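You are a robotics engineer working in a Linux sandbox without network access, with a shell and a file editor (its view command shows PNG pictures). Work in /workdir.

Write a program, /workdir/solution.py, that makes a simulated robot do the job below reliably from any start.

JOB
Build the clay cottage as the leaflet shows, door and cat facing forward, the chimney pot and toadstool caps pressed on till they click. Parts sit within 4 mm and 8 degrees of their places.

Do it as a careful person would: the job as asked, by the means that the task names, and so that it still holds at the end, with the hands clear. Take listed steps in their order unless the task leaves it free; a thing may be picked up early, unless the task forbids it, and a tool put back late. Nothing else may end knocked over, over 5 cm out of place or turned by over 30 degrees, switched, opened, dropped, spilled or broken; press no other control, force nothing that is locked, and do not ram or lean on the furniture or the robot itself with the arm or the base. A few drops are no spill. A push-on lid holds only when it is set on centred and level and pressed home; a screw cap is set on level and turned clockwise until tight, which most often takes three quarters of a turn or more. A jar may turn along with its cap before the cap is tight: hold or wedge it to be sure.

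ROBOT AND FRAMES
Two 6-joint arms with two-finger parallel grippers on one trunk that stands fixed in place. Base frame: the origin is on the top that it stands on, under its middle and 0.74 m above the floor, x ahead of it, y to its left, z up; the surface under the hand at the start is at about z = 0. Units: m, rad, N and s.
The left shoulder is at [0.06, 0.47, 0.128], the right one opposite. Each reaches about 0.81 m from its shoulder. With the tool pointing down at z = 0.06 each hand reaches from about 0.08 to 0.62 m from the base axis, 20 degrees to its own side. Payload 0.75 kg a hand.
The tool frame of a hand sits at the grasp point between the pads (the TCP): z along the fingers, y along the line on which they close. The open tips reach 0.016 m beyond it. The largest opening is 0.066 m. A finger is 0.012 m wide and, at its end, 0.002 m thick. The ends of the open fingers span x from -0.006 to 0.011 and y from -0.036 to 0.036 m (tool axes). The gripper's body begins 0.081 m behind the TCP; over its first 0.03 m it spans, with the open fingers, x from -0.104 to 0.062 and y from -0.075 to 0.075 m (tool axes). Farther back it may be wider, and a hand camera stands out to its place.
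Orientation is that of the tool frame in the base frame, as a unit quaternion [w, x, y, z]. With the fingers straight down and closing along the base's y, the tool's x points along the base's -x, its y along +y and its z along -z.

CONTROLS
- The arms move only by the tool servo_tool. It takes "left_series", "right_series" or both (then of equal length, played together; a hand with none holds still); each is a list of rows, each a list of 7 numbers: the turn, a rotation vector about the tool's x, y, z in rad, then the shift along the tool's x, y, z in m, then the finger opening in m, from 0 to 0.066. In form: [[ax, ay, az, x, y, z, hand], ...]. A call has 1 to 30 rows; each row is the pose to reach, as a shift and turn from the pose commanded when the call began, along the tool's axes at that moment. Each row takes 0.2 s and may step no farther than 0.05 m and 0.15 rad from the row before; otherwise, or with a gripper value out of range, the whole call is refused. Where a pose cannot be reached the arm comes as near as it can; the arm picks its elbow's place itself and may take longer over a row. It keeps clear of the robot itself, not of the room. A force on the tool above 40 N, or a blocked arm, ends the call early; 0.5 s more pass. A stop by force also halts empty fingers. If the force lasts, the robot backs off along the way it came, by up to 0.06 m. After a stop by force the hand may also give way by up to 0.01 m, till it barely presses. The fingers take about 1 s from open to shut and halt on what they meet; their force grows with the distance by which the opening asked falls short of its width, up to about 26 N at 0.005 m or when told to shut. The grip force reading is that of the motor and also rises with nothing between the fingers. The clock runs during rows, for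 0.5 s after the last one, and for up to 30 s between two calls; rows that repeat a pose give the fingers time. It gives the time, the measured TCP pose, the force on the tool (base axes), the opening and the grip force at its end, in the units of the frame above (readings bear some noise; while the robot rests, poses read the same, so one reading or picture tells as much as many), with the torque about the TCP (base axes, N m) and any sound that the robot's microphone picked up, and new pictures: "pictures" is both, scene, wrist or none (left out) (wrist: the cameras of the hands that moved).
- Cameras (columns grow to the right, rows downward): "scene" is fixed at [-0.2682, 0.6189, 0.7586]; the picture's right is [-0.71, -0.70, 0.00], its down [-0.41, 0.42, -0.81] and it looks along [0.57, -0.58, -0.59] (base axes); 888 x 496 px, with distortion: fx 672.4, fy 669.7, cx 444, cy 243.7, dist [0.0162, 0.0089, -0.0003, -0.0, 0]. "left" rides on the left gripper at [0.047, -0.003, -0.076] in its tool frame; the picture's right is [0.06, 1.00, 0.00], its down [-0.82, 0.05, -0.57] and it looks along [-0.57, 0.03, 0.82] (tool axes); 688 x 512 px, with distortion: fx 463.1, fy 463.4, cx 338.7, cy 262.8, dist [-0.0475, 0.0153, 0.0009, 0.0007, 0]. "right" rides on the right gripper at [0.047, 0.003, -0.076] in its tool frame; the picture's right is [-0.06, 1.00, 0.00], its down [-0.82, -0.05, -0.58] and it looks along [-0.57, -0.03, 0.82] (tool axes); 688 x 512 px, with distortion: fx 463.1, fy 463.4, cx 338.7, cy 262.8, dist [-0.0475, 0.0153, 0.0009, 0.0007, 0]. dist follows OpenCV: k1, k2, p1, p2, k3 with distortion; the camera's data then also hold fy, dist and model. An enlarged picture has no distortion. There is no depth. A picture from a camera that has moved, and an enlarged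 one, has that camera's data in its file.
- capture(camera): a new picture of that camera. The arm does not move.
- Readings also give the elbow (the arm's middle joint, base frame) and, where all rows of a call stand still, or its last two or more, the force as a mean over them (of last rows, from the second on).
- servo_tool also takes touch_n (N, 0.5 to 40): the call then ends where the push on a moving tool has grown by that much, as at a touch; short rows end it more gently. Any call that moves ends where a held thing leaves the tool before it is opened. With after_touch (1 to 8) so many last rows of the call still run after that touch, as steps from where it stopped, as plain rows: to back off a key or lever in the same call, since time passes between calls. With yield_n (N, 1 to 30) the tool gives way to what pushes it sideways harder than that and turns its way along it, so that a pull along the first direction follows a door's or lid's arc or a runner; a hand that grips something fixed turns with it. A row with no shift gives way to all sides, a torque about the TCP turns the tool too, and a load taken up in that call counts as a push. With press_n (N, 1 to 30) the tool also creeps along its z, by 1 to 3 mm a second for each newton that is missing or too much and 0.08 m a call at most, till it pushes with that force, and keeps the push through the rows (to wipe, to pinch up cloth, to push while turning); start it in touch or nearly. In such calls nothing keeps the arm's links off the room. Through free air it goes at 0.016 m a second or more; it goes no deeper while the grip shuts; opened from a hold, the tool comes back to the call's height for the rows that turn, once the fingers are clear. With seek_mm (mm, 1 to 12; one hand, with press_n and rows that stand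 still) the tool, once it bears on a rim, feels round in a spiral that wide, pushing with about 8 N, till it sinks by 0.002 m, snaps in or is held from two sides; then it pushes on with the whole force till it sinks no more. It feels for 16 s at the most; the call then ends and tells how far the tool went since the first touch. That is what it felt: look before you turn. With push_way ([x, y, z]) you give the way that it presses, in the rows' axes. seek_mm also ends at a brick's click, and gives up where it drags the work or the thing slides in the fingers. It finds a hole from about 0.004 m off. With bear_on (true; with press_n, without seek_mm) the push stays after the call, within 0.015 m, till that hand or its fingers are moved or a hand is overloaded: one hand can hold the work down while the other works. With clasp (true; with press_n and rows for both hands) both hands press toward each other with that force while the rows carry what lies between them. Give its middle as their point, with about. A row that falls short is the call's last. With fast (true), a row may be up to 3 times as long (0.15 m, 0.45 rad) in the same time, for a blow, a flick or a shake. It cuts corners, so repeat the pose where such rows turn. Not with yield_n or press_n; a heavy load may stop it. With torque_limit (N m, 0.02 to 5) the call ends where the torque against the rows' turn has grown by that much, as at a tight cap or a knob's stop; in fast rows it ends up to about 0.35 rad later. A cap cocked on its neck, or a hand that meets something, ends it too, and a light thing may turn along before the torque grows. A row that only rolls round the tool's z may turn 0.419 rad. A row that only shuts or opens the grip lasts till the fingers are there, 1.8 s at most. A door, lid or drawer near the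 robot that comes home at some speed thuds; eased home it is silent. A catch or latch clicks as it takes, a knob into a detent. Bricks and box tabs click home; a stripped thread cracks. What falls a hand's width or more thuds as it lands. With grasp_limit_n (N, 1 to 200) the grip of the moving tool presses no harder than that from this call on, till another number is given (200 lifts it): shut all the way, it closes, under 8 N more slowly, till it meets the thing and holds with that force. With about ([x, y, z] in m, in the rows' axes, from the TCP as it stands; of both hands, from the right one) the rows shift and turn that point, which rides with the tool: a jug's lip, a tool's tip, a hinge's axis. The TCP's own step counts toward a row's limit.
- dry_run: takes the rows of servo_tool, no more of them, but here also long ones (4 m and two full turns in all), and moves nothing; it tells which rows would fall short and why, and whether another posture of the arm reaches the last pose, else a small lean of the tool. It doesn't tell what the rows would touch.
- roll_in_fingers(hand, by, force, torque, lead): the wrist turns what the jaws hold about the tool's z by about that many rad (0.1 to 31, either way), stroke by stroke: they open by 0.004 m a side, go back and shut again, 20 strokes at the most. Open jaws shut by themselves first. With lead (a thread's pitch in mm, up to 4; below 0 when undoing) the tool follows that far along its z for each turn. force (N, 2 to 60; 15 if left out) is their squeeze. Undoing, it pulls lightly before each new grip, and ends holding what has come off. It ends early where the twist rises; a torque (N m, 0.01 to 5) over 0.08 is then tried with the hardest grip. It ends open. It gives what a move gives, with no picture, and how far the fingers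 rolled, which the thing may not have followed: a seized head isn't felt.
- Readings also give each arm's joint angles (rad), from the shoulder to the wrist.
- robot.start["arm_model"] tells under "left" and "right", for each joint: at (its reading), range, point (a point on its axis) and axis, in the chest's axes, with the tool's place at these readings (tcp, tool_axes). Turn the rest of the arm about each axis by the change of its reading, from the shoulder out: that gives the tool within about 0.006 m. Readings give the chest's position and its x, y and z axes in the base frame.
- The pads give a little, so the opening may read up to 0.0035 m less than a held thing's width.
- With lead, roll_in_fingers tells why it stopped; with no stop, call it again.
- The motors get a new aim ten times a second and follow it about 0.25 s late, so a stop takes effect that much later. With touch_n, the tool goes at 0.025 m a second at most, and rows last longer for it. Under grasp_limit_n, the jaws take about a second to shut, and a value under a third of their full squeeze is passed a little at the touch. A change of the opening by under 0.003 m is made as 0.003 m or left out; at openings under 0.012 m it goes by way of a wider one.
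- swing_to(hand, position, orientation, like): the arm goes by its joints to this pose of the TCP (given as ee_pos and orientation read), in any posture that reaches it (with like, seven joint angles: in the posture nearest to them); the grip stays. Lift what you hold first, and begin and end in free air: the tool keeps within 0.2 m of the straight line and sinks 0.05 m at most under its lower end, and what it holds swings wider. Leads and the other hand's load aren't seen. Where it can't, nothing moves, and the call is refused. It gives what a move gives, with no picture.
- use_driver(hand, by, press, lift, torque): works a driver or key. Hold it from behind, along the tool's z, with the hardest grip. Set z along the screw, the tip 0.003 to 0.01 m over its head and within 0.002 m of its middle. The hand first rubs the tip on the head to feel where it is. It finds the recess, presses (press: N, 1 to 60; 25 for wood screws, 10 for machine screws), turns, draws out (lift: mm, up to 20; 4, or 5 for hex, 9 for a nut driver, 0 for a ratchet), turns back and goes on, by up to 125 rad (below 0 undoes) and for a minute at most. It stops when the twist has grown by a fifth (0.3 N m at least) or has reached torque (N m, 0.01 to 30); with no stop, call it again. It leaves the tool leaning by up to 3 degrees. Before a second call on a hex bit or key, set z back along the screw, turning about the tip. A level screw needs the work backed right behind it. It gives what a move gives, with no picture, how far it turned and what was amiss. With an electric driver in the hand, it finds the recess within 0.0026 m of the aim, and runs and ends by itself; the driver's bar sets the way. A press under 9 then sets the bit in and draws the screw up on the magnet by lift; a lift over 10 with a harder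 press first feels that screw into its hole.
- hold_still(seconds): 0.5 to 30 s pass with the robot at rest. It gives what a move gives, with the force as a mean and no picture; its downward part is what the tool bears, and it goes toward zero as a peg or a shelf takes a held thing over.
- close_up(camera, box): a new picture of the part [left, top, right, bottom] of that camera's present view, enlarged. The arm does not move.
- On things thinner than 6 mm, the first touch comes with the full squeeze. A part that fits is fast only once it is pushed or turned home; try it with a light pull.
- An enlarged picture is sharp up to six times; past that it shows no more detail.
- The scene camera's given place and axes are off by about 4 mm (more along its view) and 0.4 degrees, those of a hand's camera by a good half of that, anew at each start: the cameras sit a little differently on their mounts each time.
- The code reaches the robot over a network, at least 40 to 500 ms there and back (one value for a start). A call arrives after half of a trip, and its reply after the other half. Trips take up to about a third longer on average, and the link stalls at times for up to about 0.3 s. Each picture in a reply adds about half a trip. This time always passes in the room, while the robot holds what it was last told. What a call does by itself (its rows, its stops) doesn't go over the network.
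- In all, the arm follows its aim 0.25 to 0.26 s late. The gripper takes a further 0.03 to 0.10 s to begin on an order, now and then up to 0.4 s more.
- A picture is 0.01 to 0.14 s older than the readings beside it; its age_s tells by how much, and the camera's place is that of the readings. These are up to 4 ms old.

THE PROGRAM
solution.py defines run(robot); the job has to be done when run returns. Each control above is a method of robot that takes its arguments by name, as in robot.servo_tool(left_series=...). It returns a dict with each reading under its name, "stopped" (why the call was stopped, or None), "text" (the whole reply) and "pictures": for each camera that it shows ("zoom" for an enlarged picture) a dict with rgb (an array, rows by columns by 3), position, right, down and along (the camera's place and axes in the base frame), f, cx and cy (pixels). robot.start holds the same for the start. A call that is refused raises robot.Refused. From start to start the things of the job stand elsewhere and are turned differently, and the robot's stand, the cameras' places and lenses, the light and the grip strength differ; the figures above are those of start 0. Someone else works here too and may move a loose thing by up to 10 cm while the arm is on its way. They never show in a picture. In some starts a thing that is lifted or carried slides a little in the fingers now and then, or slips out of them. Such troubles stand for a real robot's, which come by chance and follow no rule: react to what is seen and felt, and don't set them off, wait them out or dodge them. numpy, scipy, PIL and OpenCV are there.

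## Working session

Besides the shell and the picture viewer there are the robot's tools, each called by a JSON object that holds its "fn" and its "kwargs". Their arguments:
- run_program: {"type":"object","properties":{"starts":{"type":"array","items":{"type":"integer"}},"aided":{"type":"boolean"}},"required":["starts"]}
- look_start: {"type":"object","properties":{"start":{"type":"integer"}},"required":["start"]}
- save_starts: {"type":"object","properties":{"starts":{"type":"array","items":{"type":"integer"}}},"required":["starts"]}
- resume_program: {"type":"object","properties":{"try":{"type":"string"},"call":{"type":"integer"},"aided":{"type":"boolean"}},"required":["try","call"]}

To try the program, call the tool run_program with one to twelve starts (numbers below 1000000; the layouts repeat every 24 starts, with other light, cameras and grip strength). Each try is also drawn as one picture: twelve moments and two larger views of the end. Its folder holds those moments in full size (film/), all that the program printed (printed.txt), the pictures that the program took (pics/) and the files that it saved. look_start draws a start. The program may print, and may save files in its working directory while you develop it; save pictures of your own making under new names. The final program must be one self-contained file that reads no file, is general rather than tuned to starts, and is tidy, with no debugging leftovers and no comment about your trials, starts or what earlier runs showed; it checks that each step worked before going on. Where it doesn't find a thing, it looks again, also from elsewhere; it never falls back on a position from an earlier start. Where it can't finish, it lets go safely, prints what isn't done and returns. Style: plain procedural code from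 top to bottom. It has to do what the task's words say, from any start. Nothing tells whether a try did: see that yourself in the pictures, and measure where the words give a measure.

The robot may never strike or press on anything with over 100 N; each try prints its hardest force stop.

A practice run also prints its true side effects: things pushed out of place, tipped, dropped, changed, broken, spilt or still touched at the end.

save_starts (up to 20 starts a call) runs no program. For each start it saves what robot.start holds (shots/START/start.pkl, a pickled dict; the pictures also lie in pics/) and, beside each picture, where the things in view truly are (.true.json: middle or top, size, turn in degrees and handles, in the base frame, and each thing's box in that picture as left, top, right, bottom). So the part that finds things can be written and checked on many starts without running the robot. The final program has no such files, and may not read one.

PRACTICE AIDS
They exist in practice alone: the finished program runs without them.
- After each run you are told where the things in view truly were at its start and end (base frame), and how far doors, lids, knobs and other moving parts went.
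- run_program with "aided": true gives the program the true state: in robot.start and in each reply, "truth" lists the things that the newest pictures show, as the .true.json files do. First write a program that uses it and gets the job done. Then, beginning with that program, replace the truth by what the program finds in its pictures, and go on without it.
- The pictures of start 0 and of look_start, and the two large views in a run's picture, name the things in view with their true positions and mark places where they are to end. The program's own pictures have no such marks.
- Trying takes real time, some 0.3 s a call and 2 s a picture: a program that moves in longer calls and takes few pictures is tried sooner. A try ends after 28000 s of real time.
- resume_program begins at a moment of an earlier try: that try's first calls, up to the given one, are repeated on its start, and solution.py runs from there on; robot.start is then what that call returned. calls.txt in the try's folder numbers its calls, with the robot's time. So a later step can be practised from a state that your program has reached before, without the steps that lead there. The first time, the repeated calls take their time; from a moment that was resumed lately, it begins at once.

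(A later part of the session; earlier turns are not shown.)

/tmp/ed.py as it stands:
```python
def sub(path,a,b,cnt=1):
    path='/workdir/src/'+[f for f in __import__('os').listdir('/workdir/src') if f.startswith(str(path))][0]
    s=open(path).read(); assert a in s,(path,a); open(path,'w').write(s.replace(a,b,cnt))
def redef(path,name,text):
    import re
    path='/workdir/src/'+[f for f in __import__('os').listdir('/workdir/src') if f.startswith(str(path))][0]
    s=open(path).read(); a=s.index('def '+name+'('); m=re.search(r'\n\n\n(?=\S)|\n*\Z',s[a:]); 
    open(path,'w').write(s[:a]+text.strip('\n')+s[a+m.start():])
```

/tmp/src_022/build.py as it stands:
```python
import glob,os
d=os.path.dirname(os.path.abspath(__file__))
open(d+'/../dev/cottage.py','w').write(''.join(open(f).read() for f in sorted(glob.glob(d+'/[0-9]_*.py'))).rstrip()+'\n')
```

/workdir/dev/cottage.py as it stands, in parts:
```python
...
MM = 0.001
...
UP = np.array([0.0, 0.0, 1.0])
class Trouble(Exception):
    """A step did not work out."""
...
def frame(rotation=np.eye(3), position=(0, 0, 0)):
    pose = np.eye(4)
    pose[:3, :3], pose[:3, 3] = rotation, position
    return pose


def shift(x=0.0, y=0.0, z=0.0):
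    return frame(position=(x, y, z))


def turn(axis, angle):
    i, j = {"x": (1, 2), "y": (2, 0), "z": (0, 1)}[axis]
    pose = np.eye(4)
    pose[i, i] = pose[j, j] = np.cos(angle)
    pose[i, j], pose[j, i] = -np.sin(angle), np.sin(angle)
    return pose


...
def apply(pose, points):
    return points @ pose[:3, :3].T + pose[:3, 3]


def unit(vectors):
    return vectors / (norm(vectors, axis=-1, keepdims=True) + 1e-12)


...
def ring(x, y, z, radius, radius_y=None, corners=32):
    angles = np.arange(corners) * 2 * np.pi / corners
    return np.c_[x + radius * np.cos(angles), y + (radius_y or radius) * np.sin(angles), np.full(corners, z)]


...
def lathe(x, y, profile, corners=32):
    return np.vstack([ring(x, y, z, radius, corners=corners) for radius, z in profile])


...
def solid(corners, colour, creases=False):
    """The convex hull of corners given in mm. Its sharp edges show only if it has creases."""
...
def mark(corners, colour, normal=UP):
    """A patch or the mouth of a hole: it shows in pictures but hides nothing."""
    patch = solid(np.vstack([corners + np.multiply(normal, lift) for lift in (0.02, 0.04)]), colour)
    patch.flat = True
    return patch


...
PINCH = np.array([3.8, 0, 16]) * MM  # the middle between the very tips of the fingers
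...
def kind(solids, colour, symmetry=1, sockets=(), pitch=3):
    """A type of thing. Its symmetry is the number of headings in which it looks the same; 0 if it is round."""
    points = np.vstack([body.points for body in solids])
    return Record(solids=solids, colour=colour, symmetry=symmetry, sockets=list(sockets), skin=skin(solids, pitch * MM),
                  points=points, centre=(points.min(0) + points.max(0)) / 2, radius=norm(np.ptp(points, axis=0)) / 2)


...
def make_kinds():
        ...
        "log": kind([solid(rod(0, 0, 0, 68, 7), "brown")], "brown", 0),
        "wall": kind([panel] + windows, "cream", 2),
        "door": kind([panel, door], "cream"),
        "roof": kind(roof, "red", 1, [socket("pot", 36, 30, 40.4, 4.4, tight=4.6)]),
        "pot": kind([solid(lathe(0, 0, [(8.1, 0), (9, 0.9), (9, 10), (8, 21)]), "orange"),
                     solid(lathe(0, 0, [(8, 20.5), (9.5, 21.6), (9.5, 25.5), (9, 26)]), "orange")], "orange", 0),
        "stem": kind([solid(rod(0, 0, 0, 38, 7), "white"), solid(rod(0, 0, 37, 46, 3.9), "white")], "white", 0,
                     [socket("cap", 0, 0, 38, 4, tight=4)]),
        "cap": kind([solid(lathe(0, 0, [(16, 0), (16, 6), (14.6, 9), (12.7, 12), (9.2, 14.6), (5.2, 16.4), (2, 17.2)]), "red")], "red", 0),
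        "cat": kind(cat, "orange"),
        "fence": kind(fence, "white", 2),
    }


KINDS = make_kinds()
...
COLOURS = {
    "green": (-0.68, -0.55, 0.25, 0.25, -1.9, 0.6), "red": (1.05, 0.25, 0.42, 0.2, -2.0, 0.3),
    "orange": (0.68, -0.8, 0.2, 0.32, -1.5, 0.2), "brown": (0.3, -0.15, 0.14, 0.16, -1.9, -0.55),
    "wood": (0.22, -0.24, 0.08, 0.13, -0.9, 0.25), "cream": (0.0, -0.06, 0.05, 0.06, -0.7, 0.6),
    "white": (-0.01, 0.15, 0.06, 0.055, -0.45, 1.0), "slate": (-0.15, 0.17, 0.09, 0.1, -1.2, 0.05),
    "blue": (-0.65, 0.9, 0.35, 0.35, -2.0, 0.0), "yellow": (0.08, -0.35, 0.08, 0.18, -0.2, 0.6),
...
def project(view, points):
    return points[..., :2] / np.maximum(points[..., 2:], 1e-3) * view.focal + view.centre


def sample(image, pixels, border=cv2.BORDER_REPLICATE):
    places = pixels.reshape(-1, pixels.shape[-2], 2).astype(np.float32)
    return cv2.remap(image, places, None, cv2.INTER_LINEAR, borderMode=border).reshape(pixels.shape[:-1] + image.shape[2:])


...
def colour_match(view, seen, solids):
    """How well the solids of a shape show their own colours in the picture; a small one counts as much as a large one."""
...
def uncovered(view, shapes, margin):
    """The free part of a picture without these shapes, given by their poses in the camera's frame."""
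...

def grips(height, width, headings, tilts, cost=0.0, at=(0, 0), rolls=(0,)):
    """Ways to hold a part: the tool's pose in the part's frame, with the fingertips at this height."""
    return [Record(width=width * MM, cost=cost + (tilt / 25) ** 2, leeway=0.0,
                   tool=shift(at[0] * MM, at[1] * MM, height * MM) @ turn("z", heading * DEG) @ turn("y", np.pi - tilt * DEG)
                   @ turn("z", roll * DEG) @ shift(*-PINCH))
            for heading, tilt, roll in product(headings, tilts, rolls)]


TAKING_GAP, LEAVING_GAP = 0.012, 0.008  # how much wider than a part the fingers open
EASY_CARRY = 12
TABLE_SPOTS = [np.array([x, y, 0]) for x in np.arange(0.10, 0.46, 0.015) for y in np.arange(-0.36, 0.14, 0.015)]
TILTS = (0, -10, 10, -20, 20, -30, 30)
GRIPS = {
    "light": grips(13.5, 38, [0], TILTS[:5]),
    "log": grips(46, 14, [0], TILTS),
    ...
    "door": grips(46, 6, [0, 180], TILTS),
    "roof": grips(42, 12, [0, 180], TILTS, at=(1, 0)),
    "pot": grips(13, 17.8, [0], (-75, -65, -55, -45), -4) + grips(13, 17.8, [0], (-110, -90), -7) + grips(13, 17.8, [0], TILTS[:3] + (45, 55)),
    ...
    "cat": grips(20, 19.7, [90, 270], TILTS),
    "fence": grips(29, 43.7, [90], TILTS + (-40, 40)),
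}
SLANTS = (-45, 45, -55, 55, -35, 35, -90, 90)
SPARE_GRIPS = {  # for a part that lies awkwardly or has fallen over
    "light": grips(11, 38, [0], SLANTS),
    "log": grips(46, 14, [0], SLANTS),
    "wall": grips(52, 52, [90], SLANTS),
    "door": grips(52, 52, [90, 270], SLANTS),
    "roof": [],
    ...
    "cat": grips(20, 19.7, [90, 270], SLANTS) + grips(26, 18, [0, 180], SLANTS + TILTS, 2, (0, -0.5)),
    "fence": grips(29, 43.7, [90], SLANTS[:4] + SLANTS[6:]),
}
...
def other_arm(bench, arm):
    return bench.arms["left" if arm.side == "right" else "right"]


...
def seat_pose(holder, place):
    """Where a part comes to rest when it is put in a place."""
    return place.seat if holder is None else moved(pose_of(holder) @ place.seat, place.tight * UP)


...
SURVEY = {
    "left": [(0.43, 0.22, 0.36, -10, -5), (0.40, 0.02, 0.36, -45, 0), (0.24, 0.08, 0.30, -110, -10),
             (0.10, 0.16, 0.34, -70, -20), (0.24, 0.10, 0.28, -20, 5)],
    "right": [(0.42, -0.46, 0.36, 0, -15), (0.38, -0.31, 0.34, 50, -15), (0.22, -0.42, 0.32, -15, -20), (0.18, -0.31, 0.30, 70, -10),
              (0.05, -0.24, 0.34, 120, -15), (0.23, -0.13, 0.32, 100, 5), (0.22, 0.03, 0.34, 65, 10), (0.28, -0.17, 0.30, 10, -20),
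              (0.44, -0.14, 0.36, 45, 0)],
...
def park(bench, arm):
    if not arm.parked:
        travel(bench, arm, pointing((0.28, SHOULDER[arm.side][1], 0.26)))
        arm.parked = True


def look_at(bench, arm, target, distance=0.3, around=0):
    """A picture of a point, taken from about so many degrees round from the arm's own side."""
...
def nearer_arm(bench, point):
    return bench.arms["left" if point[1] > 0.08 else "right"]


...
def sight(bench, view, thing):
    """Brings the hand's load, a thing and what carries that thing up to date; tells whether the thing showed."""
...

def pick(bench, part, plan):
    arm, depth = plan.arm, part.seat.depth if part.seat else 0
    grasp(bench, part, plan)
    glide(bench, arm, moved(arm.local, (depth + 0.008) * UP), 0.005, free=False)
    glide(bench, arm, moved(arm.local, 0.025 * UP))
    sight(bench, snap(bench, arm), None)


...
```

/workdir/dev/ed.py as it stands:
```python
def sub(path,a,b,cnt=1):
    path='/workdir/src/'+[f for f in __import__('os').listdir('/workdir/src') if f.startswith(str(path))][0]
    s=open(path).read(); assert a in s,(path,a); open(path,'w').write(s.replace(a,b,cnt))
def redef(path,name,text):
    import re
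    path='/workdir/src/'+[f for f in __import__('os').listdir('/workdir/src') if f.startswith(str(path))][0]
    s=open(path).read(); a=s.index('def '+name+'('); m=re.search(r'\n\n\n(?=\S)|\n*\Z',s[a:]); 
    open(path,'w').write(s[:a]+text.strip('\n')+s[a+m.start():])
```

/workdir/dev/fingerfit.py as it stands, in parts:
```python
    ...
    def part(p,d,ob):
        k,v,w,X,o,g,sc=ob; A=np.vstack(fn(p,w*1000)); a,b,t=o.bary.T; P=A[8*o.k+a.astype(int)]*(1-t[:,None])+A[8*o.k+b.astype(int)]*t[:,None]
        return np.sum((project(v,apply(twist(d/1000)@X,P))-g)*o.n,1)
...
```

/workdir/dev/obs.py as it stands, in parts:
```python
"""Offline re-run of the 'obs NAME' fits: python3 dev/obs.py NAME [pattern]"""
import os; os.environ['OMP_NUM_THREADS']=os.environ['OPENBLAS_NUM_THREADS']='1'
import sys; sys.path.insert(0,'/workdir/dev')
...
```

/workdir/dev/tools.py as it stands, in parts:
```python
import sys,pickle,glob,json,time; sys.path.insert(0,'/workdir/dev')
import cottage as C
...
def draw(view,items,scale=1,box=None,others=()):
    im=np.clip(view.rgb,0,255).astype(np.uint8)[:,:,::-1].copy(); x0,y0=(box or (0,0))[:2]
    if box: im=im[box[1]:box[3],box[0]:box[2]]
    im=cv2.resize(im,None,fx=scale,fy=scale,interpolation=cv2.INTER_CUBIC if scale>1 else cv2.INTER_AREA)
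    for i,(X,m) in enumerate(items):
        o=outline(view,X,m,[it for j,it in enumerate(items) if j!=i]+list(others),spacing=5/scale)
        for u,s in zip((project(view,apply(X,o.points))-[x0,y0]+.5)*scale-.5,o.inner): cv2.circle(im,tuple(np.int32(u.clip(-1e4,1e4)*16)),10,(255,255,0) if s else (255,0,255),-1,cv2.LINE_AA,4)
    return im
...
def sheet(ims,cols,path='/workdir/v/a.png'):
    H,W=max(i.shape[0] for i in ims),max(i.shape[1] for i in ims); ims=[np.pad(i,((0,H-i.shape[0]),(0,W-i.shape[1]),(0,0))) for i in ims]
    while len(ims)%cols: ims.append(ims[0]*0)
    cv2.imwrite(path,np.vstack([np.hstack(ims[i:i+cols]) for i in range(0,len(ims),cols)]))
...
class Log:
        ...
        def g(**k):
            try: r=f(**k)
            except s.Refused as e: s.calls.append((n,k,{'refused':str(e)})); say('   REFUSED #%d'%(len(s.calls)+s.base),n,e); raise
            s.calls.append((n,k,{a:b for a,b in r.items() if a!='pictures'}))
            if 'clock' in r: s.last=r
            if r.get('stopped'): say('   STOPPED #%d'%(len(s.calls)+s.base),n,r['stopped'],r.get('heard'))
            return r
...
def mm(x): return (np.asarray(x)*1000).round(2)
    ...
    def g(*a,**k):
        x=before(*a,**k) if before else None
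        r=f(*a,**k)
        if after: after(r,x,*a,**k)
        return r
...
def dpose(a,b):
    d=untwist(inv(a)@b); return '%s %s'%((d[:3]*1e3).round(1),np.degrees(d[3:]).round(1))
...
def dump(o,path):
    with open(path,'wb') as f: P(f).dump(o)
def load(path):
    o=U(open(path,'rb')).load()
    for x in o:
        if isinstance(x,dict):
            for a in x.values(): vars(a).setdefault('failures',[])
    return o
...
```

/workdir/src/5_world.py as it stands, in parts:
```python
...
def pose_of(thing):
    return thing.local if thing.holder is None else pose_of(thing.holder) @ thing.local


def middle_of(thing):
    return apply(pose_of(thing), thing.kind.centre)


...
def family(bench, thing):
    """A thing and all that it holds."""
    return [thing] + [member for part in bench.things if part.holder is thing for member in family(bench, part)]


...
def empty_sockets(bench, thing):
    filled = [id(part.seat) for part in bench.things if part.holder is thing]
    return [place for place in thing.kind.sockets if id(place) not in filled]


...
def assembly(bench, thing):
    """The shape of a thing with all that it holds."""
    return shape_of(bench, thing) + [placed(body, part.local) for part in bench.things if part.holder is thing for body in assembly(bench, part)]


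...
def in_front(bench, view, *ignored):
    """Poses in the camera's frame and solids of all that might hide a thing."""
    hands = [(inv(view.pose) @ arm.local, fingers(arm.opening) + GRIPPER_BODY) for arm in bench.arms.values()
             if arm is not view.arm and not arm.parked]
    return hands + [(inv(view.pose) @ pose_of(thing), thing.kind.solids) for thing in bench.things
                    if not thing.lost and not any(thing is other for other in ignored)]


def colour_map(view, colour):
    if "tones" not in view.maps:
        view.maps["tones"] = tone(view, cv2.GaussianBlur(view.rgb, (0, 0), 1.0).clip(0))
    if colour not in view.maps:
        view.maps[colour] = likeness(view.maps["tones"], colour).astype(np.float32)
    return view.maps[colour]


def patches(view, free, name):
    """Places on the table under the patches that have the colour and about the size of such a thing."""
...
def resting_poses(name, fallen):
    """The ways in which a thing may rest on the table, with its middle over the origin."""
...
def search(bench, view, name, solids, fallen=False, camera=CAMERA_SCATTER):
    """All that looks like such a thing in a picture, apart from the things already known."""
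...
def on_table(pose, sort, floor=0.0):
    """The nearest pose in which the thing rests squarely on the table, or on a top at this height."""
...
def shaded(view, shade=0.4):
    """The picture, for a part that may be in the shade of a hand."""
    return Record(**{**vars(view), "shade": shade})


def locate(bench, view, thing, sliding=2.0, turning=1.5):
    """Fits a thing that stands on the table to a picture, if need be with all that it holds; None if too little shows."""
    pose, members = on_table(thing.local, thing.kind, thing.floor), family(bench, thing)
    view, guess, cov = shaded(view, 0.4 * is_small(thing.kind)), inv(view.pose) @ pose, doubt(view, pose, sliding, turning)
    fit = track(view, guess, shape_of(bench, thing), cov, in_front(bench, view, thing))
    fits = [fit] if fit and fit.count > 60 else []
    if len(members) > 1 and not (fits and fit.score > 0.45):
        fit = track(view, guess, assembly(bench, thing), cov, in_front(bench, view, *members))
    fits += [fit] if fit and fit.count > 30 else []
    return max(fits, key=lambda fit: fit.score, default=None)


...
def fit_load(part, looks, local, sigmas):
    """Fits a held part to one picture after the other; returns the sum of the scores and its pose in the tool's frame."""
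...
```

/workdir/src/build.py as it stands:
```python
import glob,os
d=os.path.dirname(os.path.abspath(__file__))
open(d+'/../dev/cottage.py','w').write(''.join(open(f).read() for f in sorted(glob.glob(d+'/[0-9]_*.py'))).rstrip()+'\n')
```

View /workdir/v/a.png

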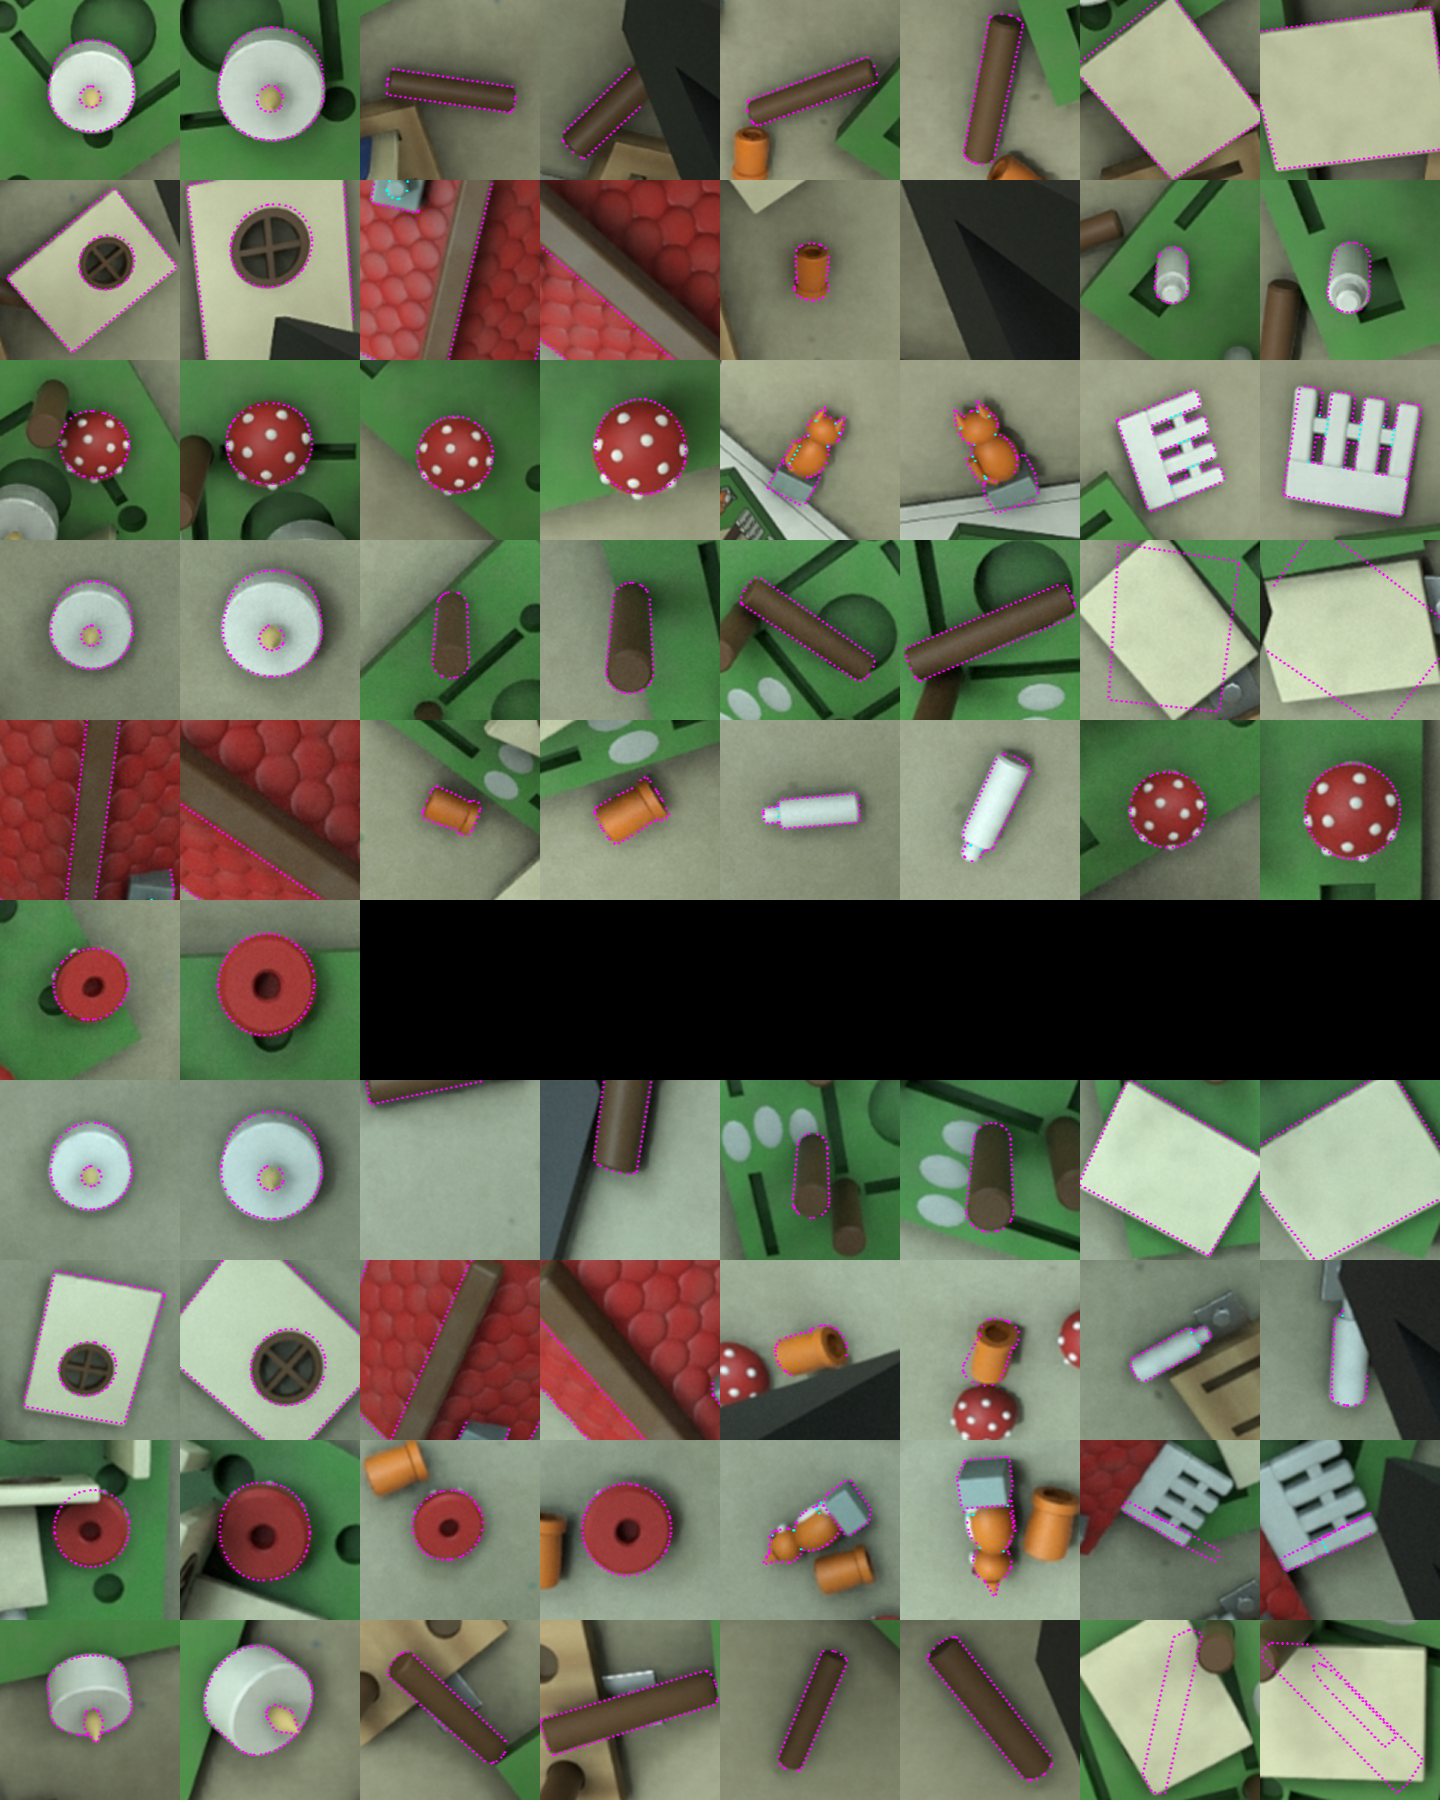

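```bash
cd /workdir; cat > /tmp/e.py <<'EOF'
import sys; sys.path.insert(0,'/workdir/dev')
from ed import *
s=open('/workdir/src/5_world.py').read().rstrip('\n')
s+='''


# ---------------------------------------------------------------- parts that have fallen

LOOK_ALIKE = {"white": ("cream", "steel"), "cream": ("white", "steel"), "slate": ("steel",), "orange": ("red",), "red": ("orange",)}
FLIPS = [turn("z", k * np.pi / 2) @ turn("x", over) for k in range(4) for over in (0, np.pi)]


def novelty(bench, view, colour):
    """Where the picture has a colour that neither the table nor the known things account for."""
    alike = (colour, *LOOK_ALIKE.get(colour, ()))
    known = [(seen, [body for body in solids if body.colour in alike]) for seen, solids in in_front(bench, view)]
    own = colour_map(view, colour) * uncovered(view, known, 2)
    return own * np.clip((view.maps["tones"][..., 2] - 0.08) / 0.1, 0, 1).astype(np.float32) if colour == "cream" else own


def evidence(bench, view, sort):
    """For each colour of a part, how much each pixel speaks for or against it. What may hide the part says little."""
    own = {colour: novelty(bench, view, colour) for colour in {body.colour for body in sort.solids}}
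    standing = [(seen, [body for body in solids if body.colour not in ("green", "wood")]) for seen, solids in in_front(bench, view)]
    hiding, any_own = 0.4 * (1 - uncovered(view, standing, 0)), np.max(list(own.values()), 0)
    return {colour: np.maximum(0.7 * any_own + 0.3 * own[colour], hiding) - 0.45 for colour in own}


def facets(sort, random, count=120):
    """Random points on the outside of a part, about its middle, with their normals and colours."""
    bodies = [(body, ConvexHull(body.points)) for body in sort.solids if not body.flat]
    corners = np.vstack([body.points[hull.simplices] for body, hull in bodies])
    areas = np.cumsum(norm(np.cross(corners[:, 1] - corners[:, 0], corners[:, 2] - corners[:, 0]), axis=1))
    k = np.searchsorted(areas, (np.arange(count) + 0.5) / count * areas[-1])
    points = np.sum(corners[k] * random.dirichlet([1, 1, 1], count)[..., None], 1)
    normals = np.vstack([hull.equations[:, :3] for _, hull in bodies])[k]
    colours = np.concatenate([[body.colour] * len(hull.simplices) for body, hull in bodies])[k]
    outer = np.all([((points + normals * MM) @ body.planes[:, :3].T + body.planes[:, 3]).max(1) > 0 for body, _ in bodies], 0)
    return points[outer] - sort.centre, normals[outer], colours[outer]


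def tumble(bench, views, name, start, depth):
    """How well and in which pose a part near a point covers the patches of its colours, by a narrowing random search.

    The point may be wrong by the given depth along the first picture's line of sight.
    """
    sort, random = KINDS[name], np.random.default_rng(0)
    (points, normals, colours), maps = facets(sort, random), [evidence(bench, view, sort) for view in views]
    rests = Rotation.from_matrix([rest[:3, :3] for rest in resting_poses(name, True)])
    turns = Rotation.concatenate([Rotation.random(2000, 0), rests[random.integers(len(rests), size=2000)]])
    middles = start + unit(views[0].pose[:3, 3] - start) * random.uniform(-depth, depth, (4000, 1))
    middles += random.normal(0, min(sort.radius, depth) / 4, (4000, 3))
    for width in np.geomspace(0.3, 0.02, 9):
        matrices = turns.as_matrix()
        places = (middles[:, None] + points @ matrices.transpose(0, 2, 1)).astype(np.float32)
        worth = -30 * np.maximum(-places[..., 2], 0).sum(1)
        for view, images in zip(views, maps):
            facing = np.maximum(np.einsum("pij,pi->pj", matrices, unit(view.pose[:3, 3] - middles)) @ normals.T, 0)
            pixels = project(view, apply(inv(view.pose).astype(np.float32), places))
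            blur = 0.3 * width * sort.radius * view.focal / norm(view.pose[:3, 3] - start)
            for colour in set(colours):
                own = colours == colour
                worth += np.sum(sample(cv2.GaussianBlur(images[colour], (0, 0), blur), pixels[:, own]) * facing[:, own], 1)
        best = np.argsort(-worth)[:60]
        cover, pose = 8 * worth[best[0]] / len(views) / len(points), frame(matrices[best[0]], middles[best[0]]) @ shift(*-sort.centre)
        again, jitter = np.r_[best, np.repeat(best, 25)], np.r_[np.zeros((60, 6)), random.normal(0, width, (1500, 6))]
        middles, turns = middles[again] + jitter[:, :3] * sort.radius / 2, Rotation.from_rotvec(jitter[:, 3:]) * turns[again]
    return cover, pose


def fit_loose(bench, views, part, guess):
    """Fits a part to the pictures from a rough pose, also turned over or round, or laid squarely on the table or a board."""
    sort, middle = part.kind, apply(guess, part.kind.centre)
    pivot = shift(*middle - PINCH)
    looks = [(shaded(view), inv(view.pose) @ pivot, in_front(bench, view, part)) for view in views]
    fits = []
    for flip, floor in product(FLIPS[:2] if sort.symmetry == 0 else FLIPS, (None, 0.0, 0.016)):
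        pose = guess @ shift(*sort.centre) @ flip @ shift(*-sort.centre)
        pose = pose if floor is None else on_table(pose, sort, floor)
        if norm(apply(pose, sort.centre) - middle) < 0.009:
            local = inv(pivot) @ pose
            for sigmas in ((2.5, 2.5, 2.5, 6, 6, 6), (0.8, 0.8, 0.8, 2, 2, 2)):
                worth, local = fit_load(part, looks, local, np.multiply(sigmas, 1 if floor is None else (1, 1, 0.3, 0.05, 0.05, 1)))
            match = np.mean([colour_match(view, tool @ local, sort.solids) for view, tool, _ in looks])
            fits.append(Record(score=worth / len(views), pose=pivot @ local, floor=floor, merit=match / 2 + 0.07 * (floor is not None)))
    return max(fits, key=lambda fit: fit.score + fit.merit)


def make_out(bench, views, part, start):
    """The best fit of a part that lies anyhow near a point; None if it does not seem to be there."""
    first = tumble(bench, views, part.name, start, 0.05)
    cover, pose = max(first, tumble(bench, views, part.name, apply(first[1], part.kind.centre), 0.006), key=lambda fit: fit[0])
    fit = fit_loose(bench, views, part, pose) if cover > 0.2 else None
    return fit if fit and fit.score > 0.32 else None


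def settle(bench, part, fit):
    """Notes where a part has been found, which may be in a socket for it."""
    part.local, part.floor = fit.pose, fit.floor
    for holder in bench.things:
        for place in empty_sockets(bench, holder) if not holder.lost else ():
            seat = seat_pose(holder, place)
            if place.holds == part.name and norm(apply(seat, part.kind.centre) - middle_of(part)) < 0.005 and fit.pose[2, 2] > 0.98:
                part.holder, part.local, part.seat, part.clicked = holder, inv(pose_of(holder)) @ fit.pose, place, False


'''
open('/workdir/src/5_world.py','w').write(s)
sub(5,'''    pose, members = on_table(thing.local, thing.kind, thing.floor), family(bench, thing)
''','''    pose, members = thing.local if thing.floor is None else on_table(thing.local, thing.kind, thing.floor), family(bench, thing)
''')
redef(7,'find','''
def spot_part(bench, view, part, tried):
    """Looks from several sides at each patch of a picture that might be a lost part; tells whether one was."""
    starts = [np.r_[place, part.kind.centre[2]] for place in patches(view, novelty(bench, view, part.kind.colour) > 0.5, part.name)]
    guesses = [(tumble(bench, [view], part.name, start, 0.02)[0], start) for start in starts if all(norm(start - other) > 0.015 for other in tried)]
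    for cover, start in sorted(guesses, key=lambda guess: -guess[0]):
        if cover > 0.3:
            views = [view]
            for around in (0, -65, 65):
                with suppress(NoWay):
                    views.append(look_at(bench, view.arm, start, 0.22 + part.kind.radius, around))
            tried.append(start)
            fit = make_out(bench, views, part, start)
            if fit:
                settle(bench, part, fit)
                return True
    return False


def spot_lawn(bench, view, lawn):
    """Tells whether the lawn, with all that is built on it, shows in a picture, and notes its place."""
    fits = search(bench, view, lawn.name, assembly(bench, lawn))
    if fits:
        lawn.local = on_table(view.pose @ max(fits, key=lambda fit: fit.score).seen, lawn.kind)
    return bool(fits)


def find(bench, thing):
    """Looks for a thing that is not where it was: first around that place, then all over the table."""
    last, members, tried = middle_of(thing) * [1, 1, 0], family(bench, thing), []
    for member in members:
        member.lost, member.known_way_round = True, False
    looks = [(nearer_arm(bench, last).side, last, around) for around in (0, 70, -70)]
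    looks += sorted([(side, np.array([x, y, 0]), 0) for side in SURVEY for x, y, *_ in SURVEY[side]], key=lambda look: norm(look[1] - last))
    for side, target, around in looks:
        with suppress(NoWay):
            park(bench, other_arm(bench, bench.arms[side]))
            view = look_at(bench, bench.arms[side], target, 0.34, around)
            if spot_lawn(bench, view, thing) if thing.name == "lawn" else spot_part(bench, view, thing, tried):
                for member in members:
                    member.lost = False
                return
    raise Trouble("the " + thing.name + " is nowhere to be seen")
''')
sub(8,'''        pick(bench, part, plan)
''','''        pick(bench, part, plan)
        if part.floor is None:
            part.floor, part.steady = 0.0, False
            return
''')
sub(6,'"roof": grips(42, 12, [0, 180], TILTS, at=(1, 0)),','"roof": grips(43, 12, [0, 180], TILTS[:5], at=(1, 0)) + grips(44.5, 12, [0, 180], TILTS[5:], at=(1, 0)),')
sub(6,'"fence": grips(29, 43.7, [90], TILTS + (-40, 40)),','"fence": grips(22, 43.7, [90], TILTS + (-40, 40)),')
sub(6,'"fence": grips(29, 43.7, [90], SLANTS[:4] + SLANTS[6:]),','"fence": grips(29, 43.7, [90], TILTS + SLANTS, 2) + edge_grips(26, 43.7, [90]),')
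sub(6,'"wall": grips(52, 52, [90], SLANTS),','"wall": edge_grips(48, 52, [90]),')
sub(6,'"door": grips(52, 52, [90, 270], SLANTS),','"door": edge_grips(48, 52, [90, 270]),')
sub(6,'def grips(height, width, headings, tilts, cost=0.0, at=(0, 0), rolls=(0,)):','def grips(height, width, headings, tilts, cost=0.0, at=(0, 0), rolls=(0,), leeway=0.0):')
sub(6,'cost=cost + (tilt / 25) ** 2, leeway=0.0,','cost=cost + (tilt / 25) ** 2, leeway=leeway * MM,')
sub(6,'''

TAKING_GAP, LEAVING_GAP''','''

def edge_grips(height, width, headings):
    """Ways to hold by its edges a thin part that lies flat, with the fingertips just clear of what it lies on."""
    return [grip for heading, tilt in product(headings, SLANTS)
            for grip in grips(height, width, [heading], [tilt], at=(0, -1.8 * np.sign(tilt * (180 - heading))), leeway=-1.5)]


TAKING_GAP, LEAVING_GAP''')
sub(6,'''SLANTS = (-45, 45, -55, 55, -35, 35, -90, 90)
''','')
sub(6,'''GRIPS = {
    "light"''','''SLANTS = (-45, 45, -55, 55, -35, 35, -90, 90)
GRIPS = {
    "light"''')
EOF
python3 /tmp/e.py; python3 src/build.py
cat > dev/fall.py <<'EOF'
import os; os.environ['OMP_NUM_THREADS']=os.environ['OPENBLAS_NUM_THREADS']='1'
import sys; sys.path.insert(0,'/workdir/dev')
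from tools import *
cv2.setNumThreads(1)
print([ (g.tool[:3,3]+g.tool[:3,:3]@PINCH)[1].round(4)*np.sign(g.tool[1,2]) for g in SPARE_GRIPS['door']][::5],'should be negative')
NM={'light':'light','log':'log','door':'door','wall':'window','roof':'roof','pot':'pot','stem':'stem','cap':'cap','cat':'cat','fence':'fence'}
ims=[]; out=[]
for run in sys.argv[1:]:
  junk=[]
  for f in sorted(glob.glob('/workdir/runs/%s/dr/*.pkl'%run)):
    arms,things,p,views,truths=load(f); b=Record(arms=arms,things=things+junk); t0=time.time()
    for a in arms.values(): a.parked=True
    for v in views: v.rgb=v.rgb.astype(np.float32); v.free=v.free.astype(np.float32)
    tried=[]; fit=None
    for k,v in enumerate(views):
        gs=[(tumble(b,[v],p.name,s,.02)[0],s) for s in [np.r_[x,p.kind.centre[2]] for x in patches(v,novelty(b,v,p.kind.colour)>.5,p.name)] if all(norm(s-o)>.015 for o in tried)]
        for cov,s in sorted(gs,key=lambda g:-g[0]):
            if cov>.3 and not fit: tried.append(s); fit=make_out(b,views[k:]+views[:k],p,s)
        if fit: break
    if not fit: print(f[-22:],'NONE',len(tried)); continue
    pose=fit.pose; c=apply(pose,p.kind.centre)
    T=[t for t in truths if NM[p.name] in t['name']]; t=min(T,key=lambda t:norm(t['centre']-c)) if T else None
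    print(f[-22:-4].split('/')[-1].ljust(9),'n%d s %.2f'%(len(tried),fit.score),fit.floor,'tilt %.0f'%np.degrees(np.arccos(pose[2,2].clip(-1,1))),t and (mm(c-t['centre']).round().tolist(),t['tilt']),'%.0fs'%(time.time()-t0),flush=True)
    p.local,p.lost,p.floor=pose,False,fit.floor; dump((arms,b.things,p),f.replace('/dr/','/found_')); junk.append(p)
    for v in views[1:2]:
        u=project(v,apply(inv(v.pose),c)).astype(int).clip(60,[628,452]); ims.append(draw(v,[(inv(v.pose)@pose,p.kind.solids)],1,(u[0]-60,u[1]-60,u[0]+60,u[1]+60)))
sheet(ims,12,'/workdir/v/%s.png'%sys.argv[1][-2:])
EOF
(timeout 550 python3 dev/fall.py 025_start15 025_start21 > /tmp/f1.txt 2>&1 &) ; timeout 550 python3 dev/fall.py 025_start17 025_start22 > /tmp/f2.txt 2>&1; while pgrep -f dev/fall.py >/dev/null; do sleep 2; done; cat /tmp/f1.txt /tmp/f2.txt | sed 's/np.float64//g' | cut -c1-150
```

```text
[(-0.0018), (-0.0018), (-0.0018), (-0.0018)] should be negative
00_light  n1 s 0.58 0.016 tilt 1 ([2.0, 3.0, -1.0], 0) 2s
01_log    n1 s 0.54 0.0 tilt 90 ([0.0, 2.0, -1.0], 90) 2s
02_log    n1 s 0.63 0.0 tilt 90 ([2.0, 4.0, -0.0], 90) 3s
03_door   n1 s 0.59 None tilt 92 ([1.0, 2.0, -2.0], 90) 4s
04_wall   n1 s 0.41 None tilt 100 ([1.0, 3.0, -3.0], 100) 4s
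05_roof   n1 s 0.64 0.0 tilt 1 ([-1.0, 6.0, 0.0], 0) 7s
06_pot    n1 s 0.48 0.0 tilt 90 None 1s
start15/dr/07_stem.pkl NONE 6
08_cap    n1 s 0.65 0.0 tilt 179 None 2s
09_cap    n1 s 0.65 None tilt 32 None 2s
10_cat    n1 s 0.46 0.0 tilt 90 ([1.0, 6.0, 0.0], 87) 6s
11_fence  n1 s 0.46 0.0 tilt 91 ([2.0, 1.0, -2.0], 90) 4s
00_light  n1 s 0.57 0.0 tilt 1 ([-0.0, -0.0, 1.0], 0) 2s
01_log    n2 s 0.68 0.016 tilt 0 ([-1.0, -1.0, -0.0], 0) 5s
02_log    n3 s 0.72 None tilt 74 ([-0.0, -1.0, -1.0], 73) 5s
start21/dr/03_door.pkl NONE 2
04_wall   n1 s 0.33 0.0 tilt 90 ([78.0, 83.0, -47.0], 0) 4s
05_roof   n1 s 0.68 0.016 tilt 0 ([-0.0, -2.0, -0.0], 0) 7s
06_pot    n1 s 0.67 0.0 tilt 90 ([-1.0, -1.0, -1.0], 89) 2s
07_stem   n1 s 0.51 0.0 tilt 90 ([-2.0, -4.0, -0.0], 90) 2s
08_cap    n1 s 0.68 None tilt 175 ([-206.0, 96.0, 35.0], 0) 2s
09_cap    n1 s 0.69 0.016 tilt 179 ([-2.0, 0.0, -3.0], 170) 2s
[(-0.0018), (-0.0018), (-0.0018), (-0.0018)] should be negative
00_light  n1 s 0.55 0.0 tilt 0 ([-4.0, 0.0, -2.0], 0) 2s
01_log    n1 s 0.58 0.0 tilt 90 ([-4.0, 0.0, 0.0], 90) 3s
02_log    n1 s 0.60 0.016 tilt 180 ([-4.0, 0.0, -1.0], 0) 2s
03_door   n1 s 0.58 0.016 tilt 90 ([-4.0, 0.0, -2.0], 90) 5s
04_wall   n1 s 0.37 0.0 tilt 90 ([-4.0, -0.0, -2.0], 90) 4s
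05_roof   n1 s 0.67 0.0 tilt 6 ([-4.0, 0.0, -0.0], 6) 7s
06_pot    n1 s 0.35 None tilt 171 None 1s
07_stem   n1 s 0.66 0.0 tilt 90 ([-4.0, 0.0, -1.0], 90) 2s
08_cap    n1 s 0.66 0.016 tilt 179 None 2s
09_cap    n3 s 0.72 0.0 tilt 179 None 5s
10_cat    n1 s 0.48 0.0 tilt 90 ([-3.0, -1.0, 1.0], 94) 5s
11_fence  n1 s 0.35 None tilt 84 ([9.0, 10.0, 3.0], 82) 5s
00_light  n1 s 0.62 None tilt 34 ([5.0, 3.0, -1.0], 35) 2s
01_log    n1 s 0.57 None tilt 67 ([8.0, 4.0, -2.0], 68) 3s
02_log    n1 s 0.61 0.0 tilt 90 ([8.0, 5.0, -0.0], 90) 3s
start22/dr/03_door.pkl NONE 1
```

```bash
cd /workdir; cat > /tmp/t.py <<'EOF'
import os; os.environ['OMP_NUM_THREADS']=os.environ['OPENBLAS_NUM_THREADS']='1'
import sys; sys.path.insert(0,'/workdir/dev')
from tools import *
ims=[]
for f in ('025_start21/dr/03_door','025_start22/dr/03_door'):
    arms,things,p,views,truths=load('/workdir/runs/%s.pkl'%f); b=Record(arms=arms,things=things)
    for a in arms.values(): a.parked=True
    for v in views: v.rgb=v.rgb.astype(np.float32); v.free=v.free.astype(np.float32)
    c=np.array([t for t in truths if 'door' in t['name']][0]['centre'])
    first=tumble(b,views,'door',c,.05); sec=tumble(b,views,'door',apply(first[1],p.kind.centre),.006); print(first[0],sec[0],dpose(first[1],sec[1]))
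    fit=fit_loose(b,views,p,sec[1]); print(fit.score,fit.floor)
    for v in views:
        u=project(v,apply(inv(v.pose),c)).astype(int).clip(100,[588,412]); box=(u[0]-100,u[1]-100,u[0]+100,u[1]+100)
        ims.append(draw(v,[(inv(v.pose)@sec[1],p.kind.solids)],1,box))
        e=evidence(b,v,p.kind)['cream'][box[1]:box[3],box[0]:box[2]]; ims.append(np.repeat(((e+.45)*255).clip(0,255).astype(np.uint8)[...,None],3,2))
        print(v.maps['tones'][u[1],u[0]])
sheet(ims,6)
EOF
python3 /tmp/t.py
```

```text
1.1331787 1.1339836 [ 1.2 -0.1 -0.2] [-0.4 -0.8  1.3]
0.0 0.0
[0.   0.01 0.35 0.  ]
[-0.    0.01  0.35  0.  ]
[-0.    0.01  0.3   0.  ]
1.3458318 1.3500214 [-0.5 -0.1  0. ] [ 0.2  0.5 -0.5]
0.0 0.016
[ 0.   -0.    0.26  0.  ]
[-0.    0.01  0.29  0.  ]
[0.   0.   0.25 0.  ]
```

View /workdir/v/a.png

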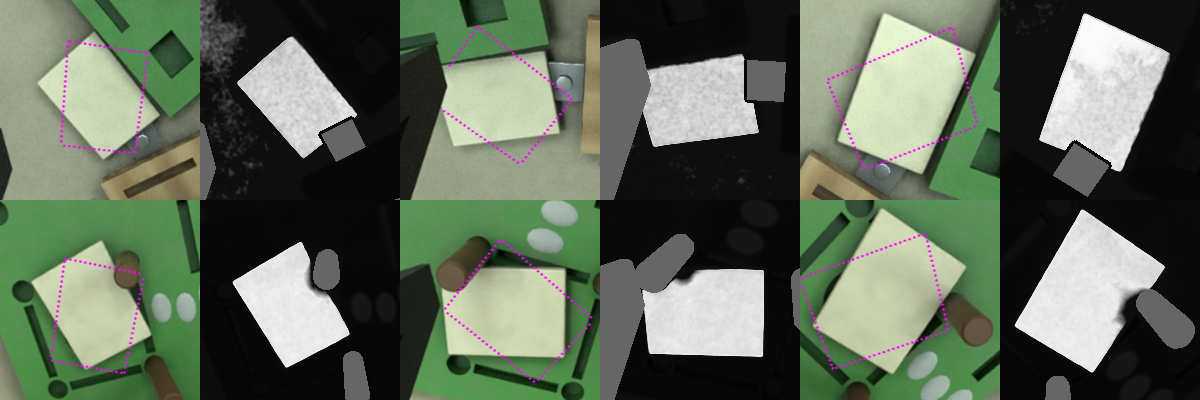

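```bash
cd /workdir; cat > /tmp/e.py <<'EOF'
import sys; sys.path.insert(0,'/workdir/dev')
from ed import *
sub(5,'def facets(sort, random, count=120):','def facets(sort, random, count=500):')
sub(2,'''"cap": kind([solid(lathe(0, 0, [(16, 0), (16, 6), (14.6, 9), (12.7, 12), (9.2, 14.6), (5.2, 16.4), (2, 17.2)]), "red")], "red", 0),''',
'''"cap": kind([solid(lathe(0, 0, [(16, 0), (16, 6), (14.6, 9), (12.7, 12), (9.2, 14.6), (5.2, 16.4), (2, 17.2)]), "red"),
                     mark(ring(0, 0, 0, 4.3), "hole in red", -UP)], "red", 0),''')
EOF
python3 /tmp/e.py; python3 src/build.py
(timeout 550 python3 dev/fall.py 025_start15 025_start21 > /tmp/f1.txt 2>&1 &) ; timeout 550 python3 dev/fall.py 025_start17 025_start22 > /tmp/f2.txt 2>&1; while pgrep -f dev/fall.py >/dev/null; do sleep 2; done; cat /tmp/f1.txt /tmp/f2.txt | grep "cap\|door\|wall\|fence\|NONE\|rror" | cut -c1-150
```

```text
03_door   n1 s 0.59 None tilt 92 ([1.0, 2.0, -2.0], 90) 8s
04_wall   n1 s 0.42 None tilt 100 ([1.0, 3.0, -3.0], 100) 8s
start15/dr/07_stem.pkl NONE 6
KeyError: 'hole in red'
_start17/dr/02_log.pkl NONE 3
03_door   n1 s 0.58 0.016 tilt 90 ([-4.0, 0.0, -2.0], 90) 6s
04_wall   n1 s 0.37 0.0 tilt 91 ([-4.0, -0.0, -2.0], 90) 7s
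KeyError: 'hole in red'
```

```bash
cd /workdir; cat > /tmp/e.py <<'EOF'
import sys; sys.path.insert(0,'/workdir/dev')
from ed import *
sub(5,'for colour in {body.colour for body in sort.solids}}','for colour in {body.colour for body in sort.solids} & set(COLOURS)}')
EOF
python3 /tmp/e.py; python3 src/build.py
(timeout 550 python3 dev/fall.py 025_start15 025_start21 > /tmp/f1.txt 2>&1 &) ; timeout 550 python3 dev/fall.py 025_start17 025_start22 > /tmp/f2.txt 2>&1; while pgrep -f dev/fall.py >/dev/null; do sleep 2; done; cat /tmp/f1.txt /tmp/f2.txt | grep "cap\|door\|wall\|fence\|NONE\|rror" | cut -c1-150
```

```text
03_door   n1 s 0.59 None tilt 92 ([1.0, 2.0, -2.0], 90) 8s
04_wall   n1 s 0.42 None tilt 100 ([1.0, 3.0, -3.0], 100) 8s
start15/dr/07_stem.pkl NONE 6
08_cap    n1 s 0.34 0.0 tilt 179 None 5s
09_cap    n1 s 0.68 None tilt 15 None 6s
11_fence  n1 s 0.46 0.0 tilt 91 ([2.0, 1.0, -2.0], 90) 10s
03_door   n1 s 0.41 0.0 tilt 90 ([-0.0, -2.0, 1.0], 91) 7s
start21/dr/04_wall.pkl NONE 1
08_cap    n1 s 0.68 None tilt 10 ([-205.0, 96.0, 46.0], 0) 5s
09_cap    n1 s 0.74 None tilt 29 ([-5.0, 1.0, 8.0], 170) 6s
_start17/dr/02_log.pkl NONE 3
03_door   n1 s 0.58 0.016 tilt 90 ([-4.0, 0.0, -2.0], 90) 6s
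04_wall   n1 s 0.37 0.0 tilt 91 ([-4.0, -0.0, -2.0], 90) 8s
08_cap    n1 s 0.66 0.016 tilt 180 None 6s
09_cap    n2 s 0.72 0.0 tilt 179 None 13s
11_fence  n1 s 0.34 None tilt 107 ([10.0, 9.0, 2.0], 82) 9s
03_door   n1 s 0.75 0.016 tilt 90 ([7.0, 3.0, -2.0], 90) 6s
```

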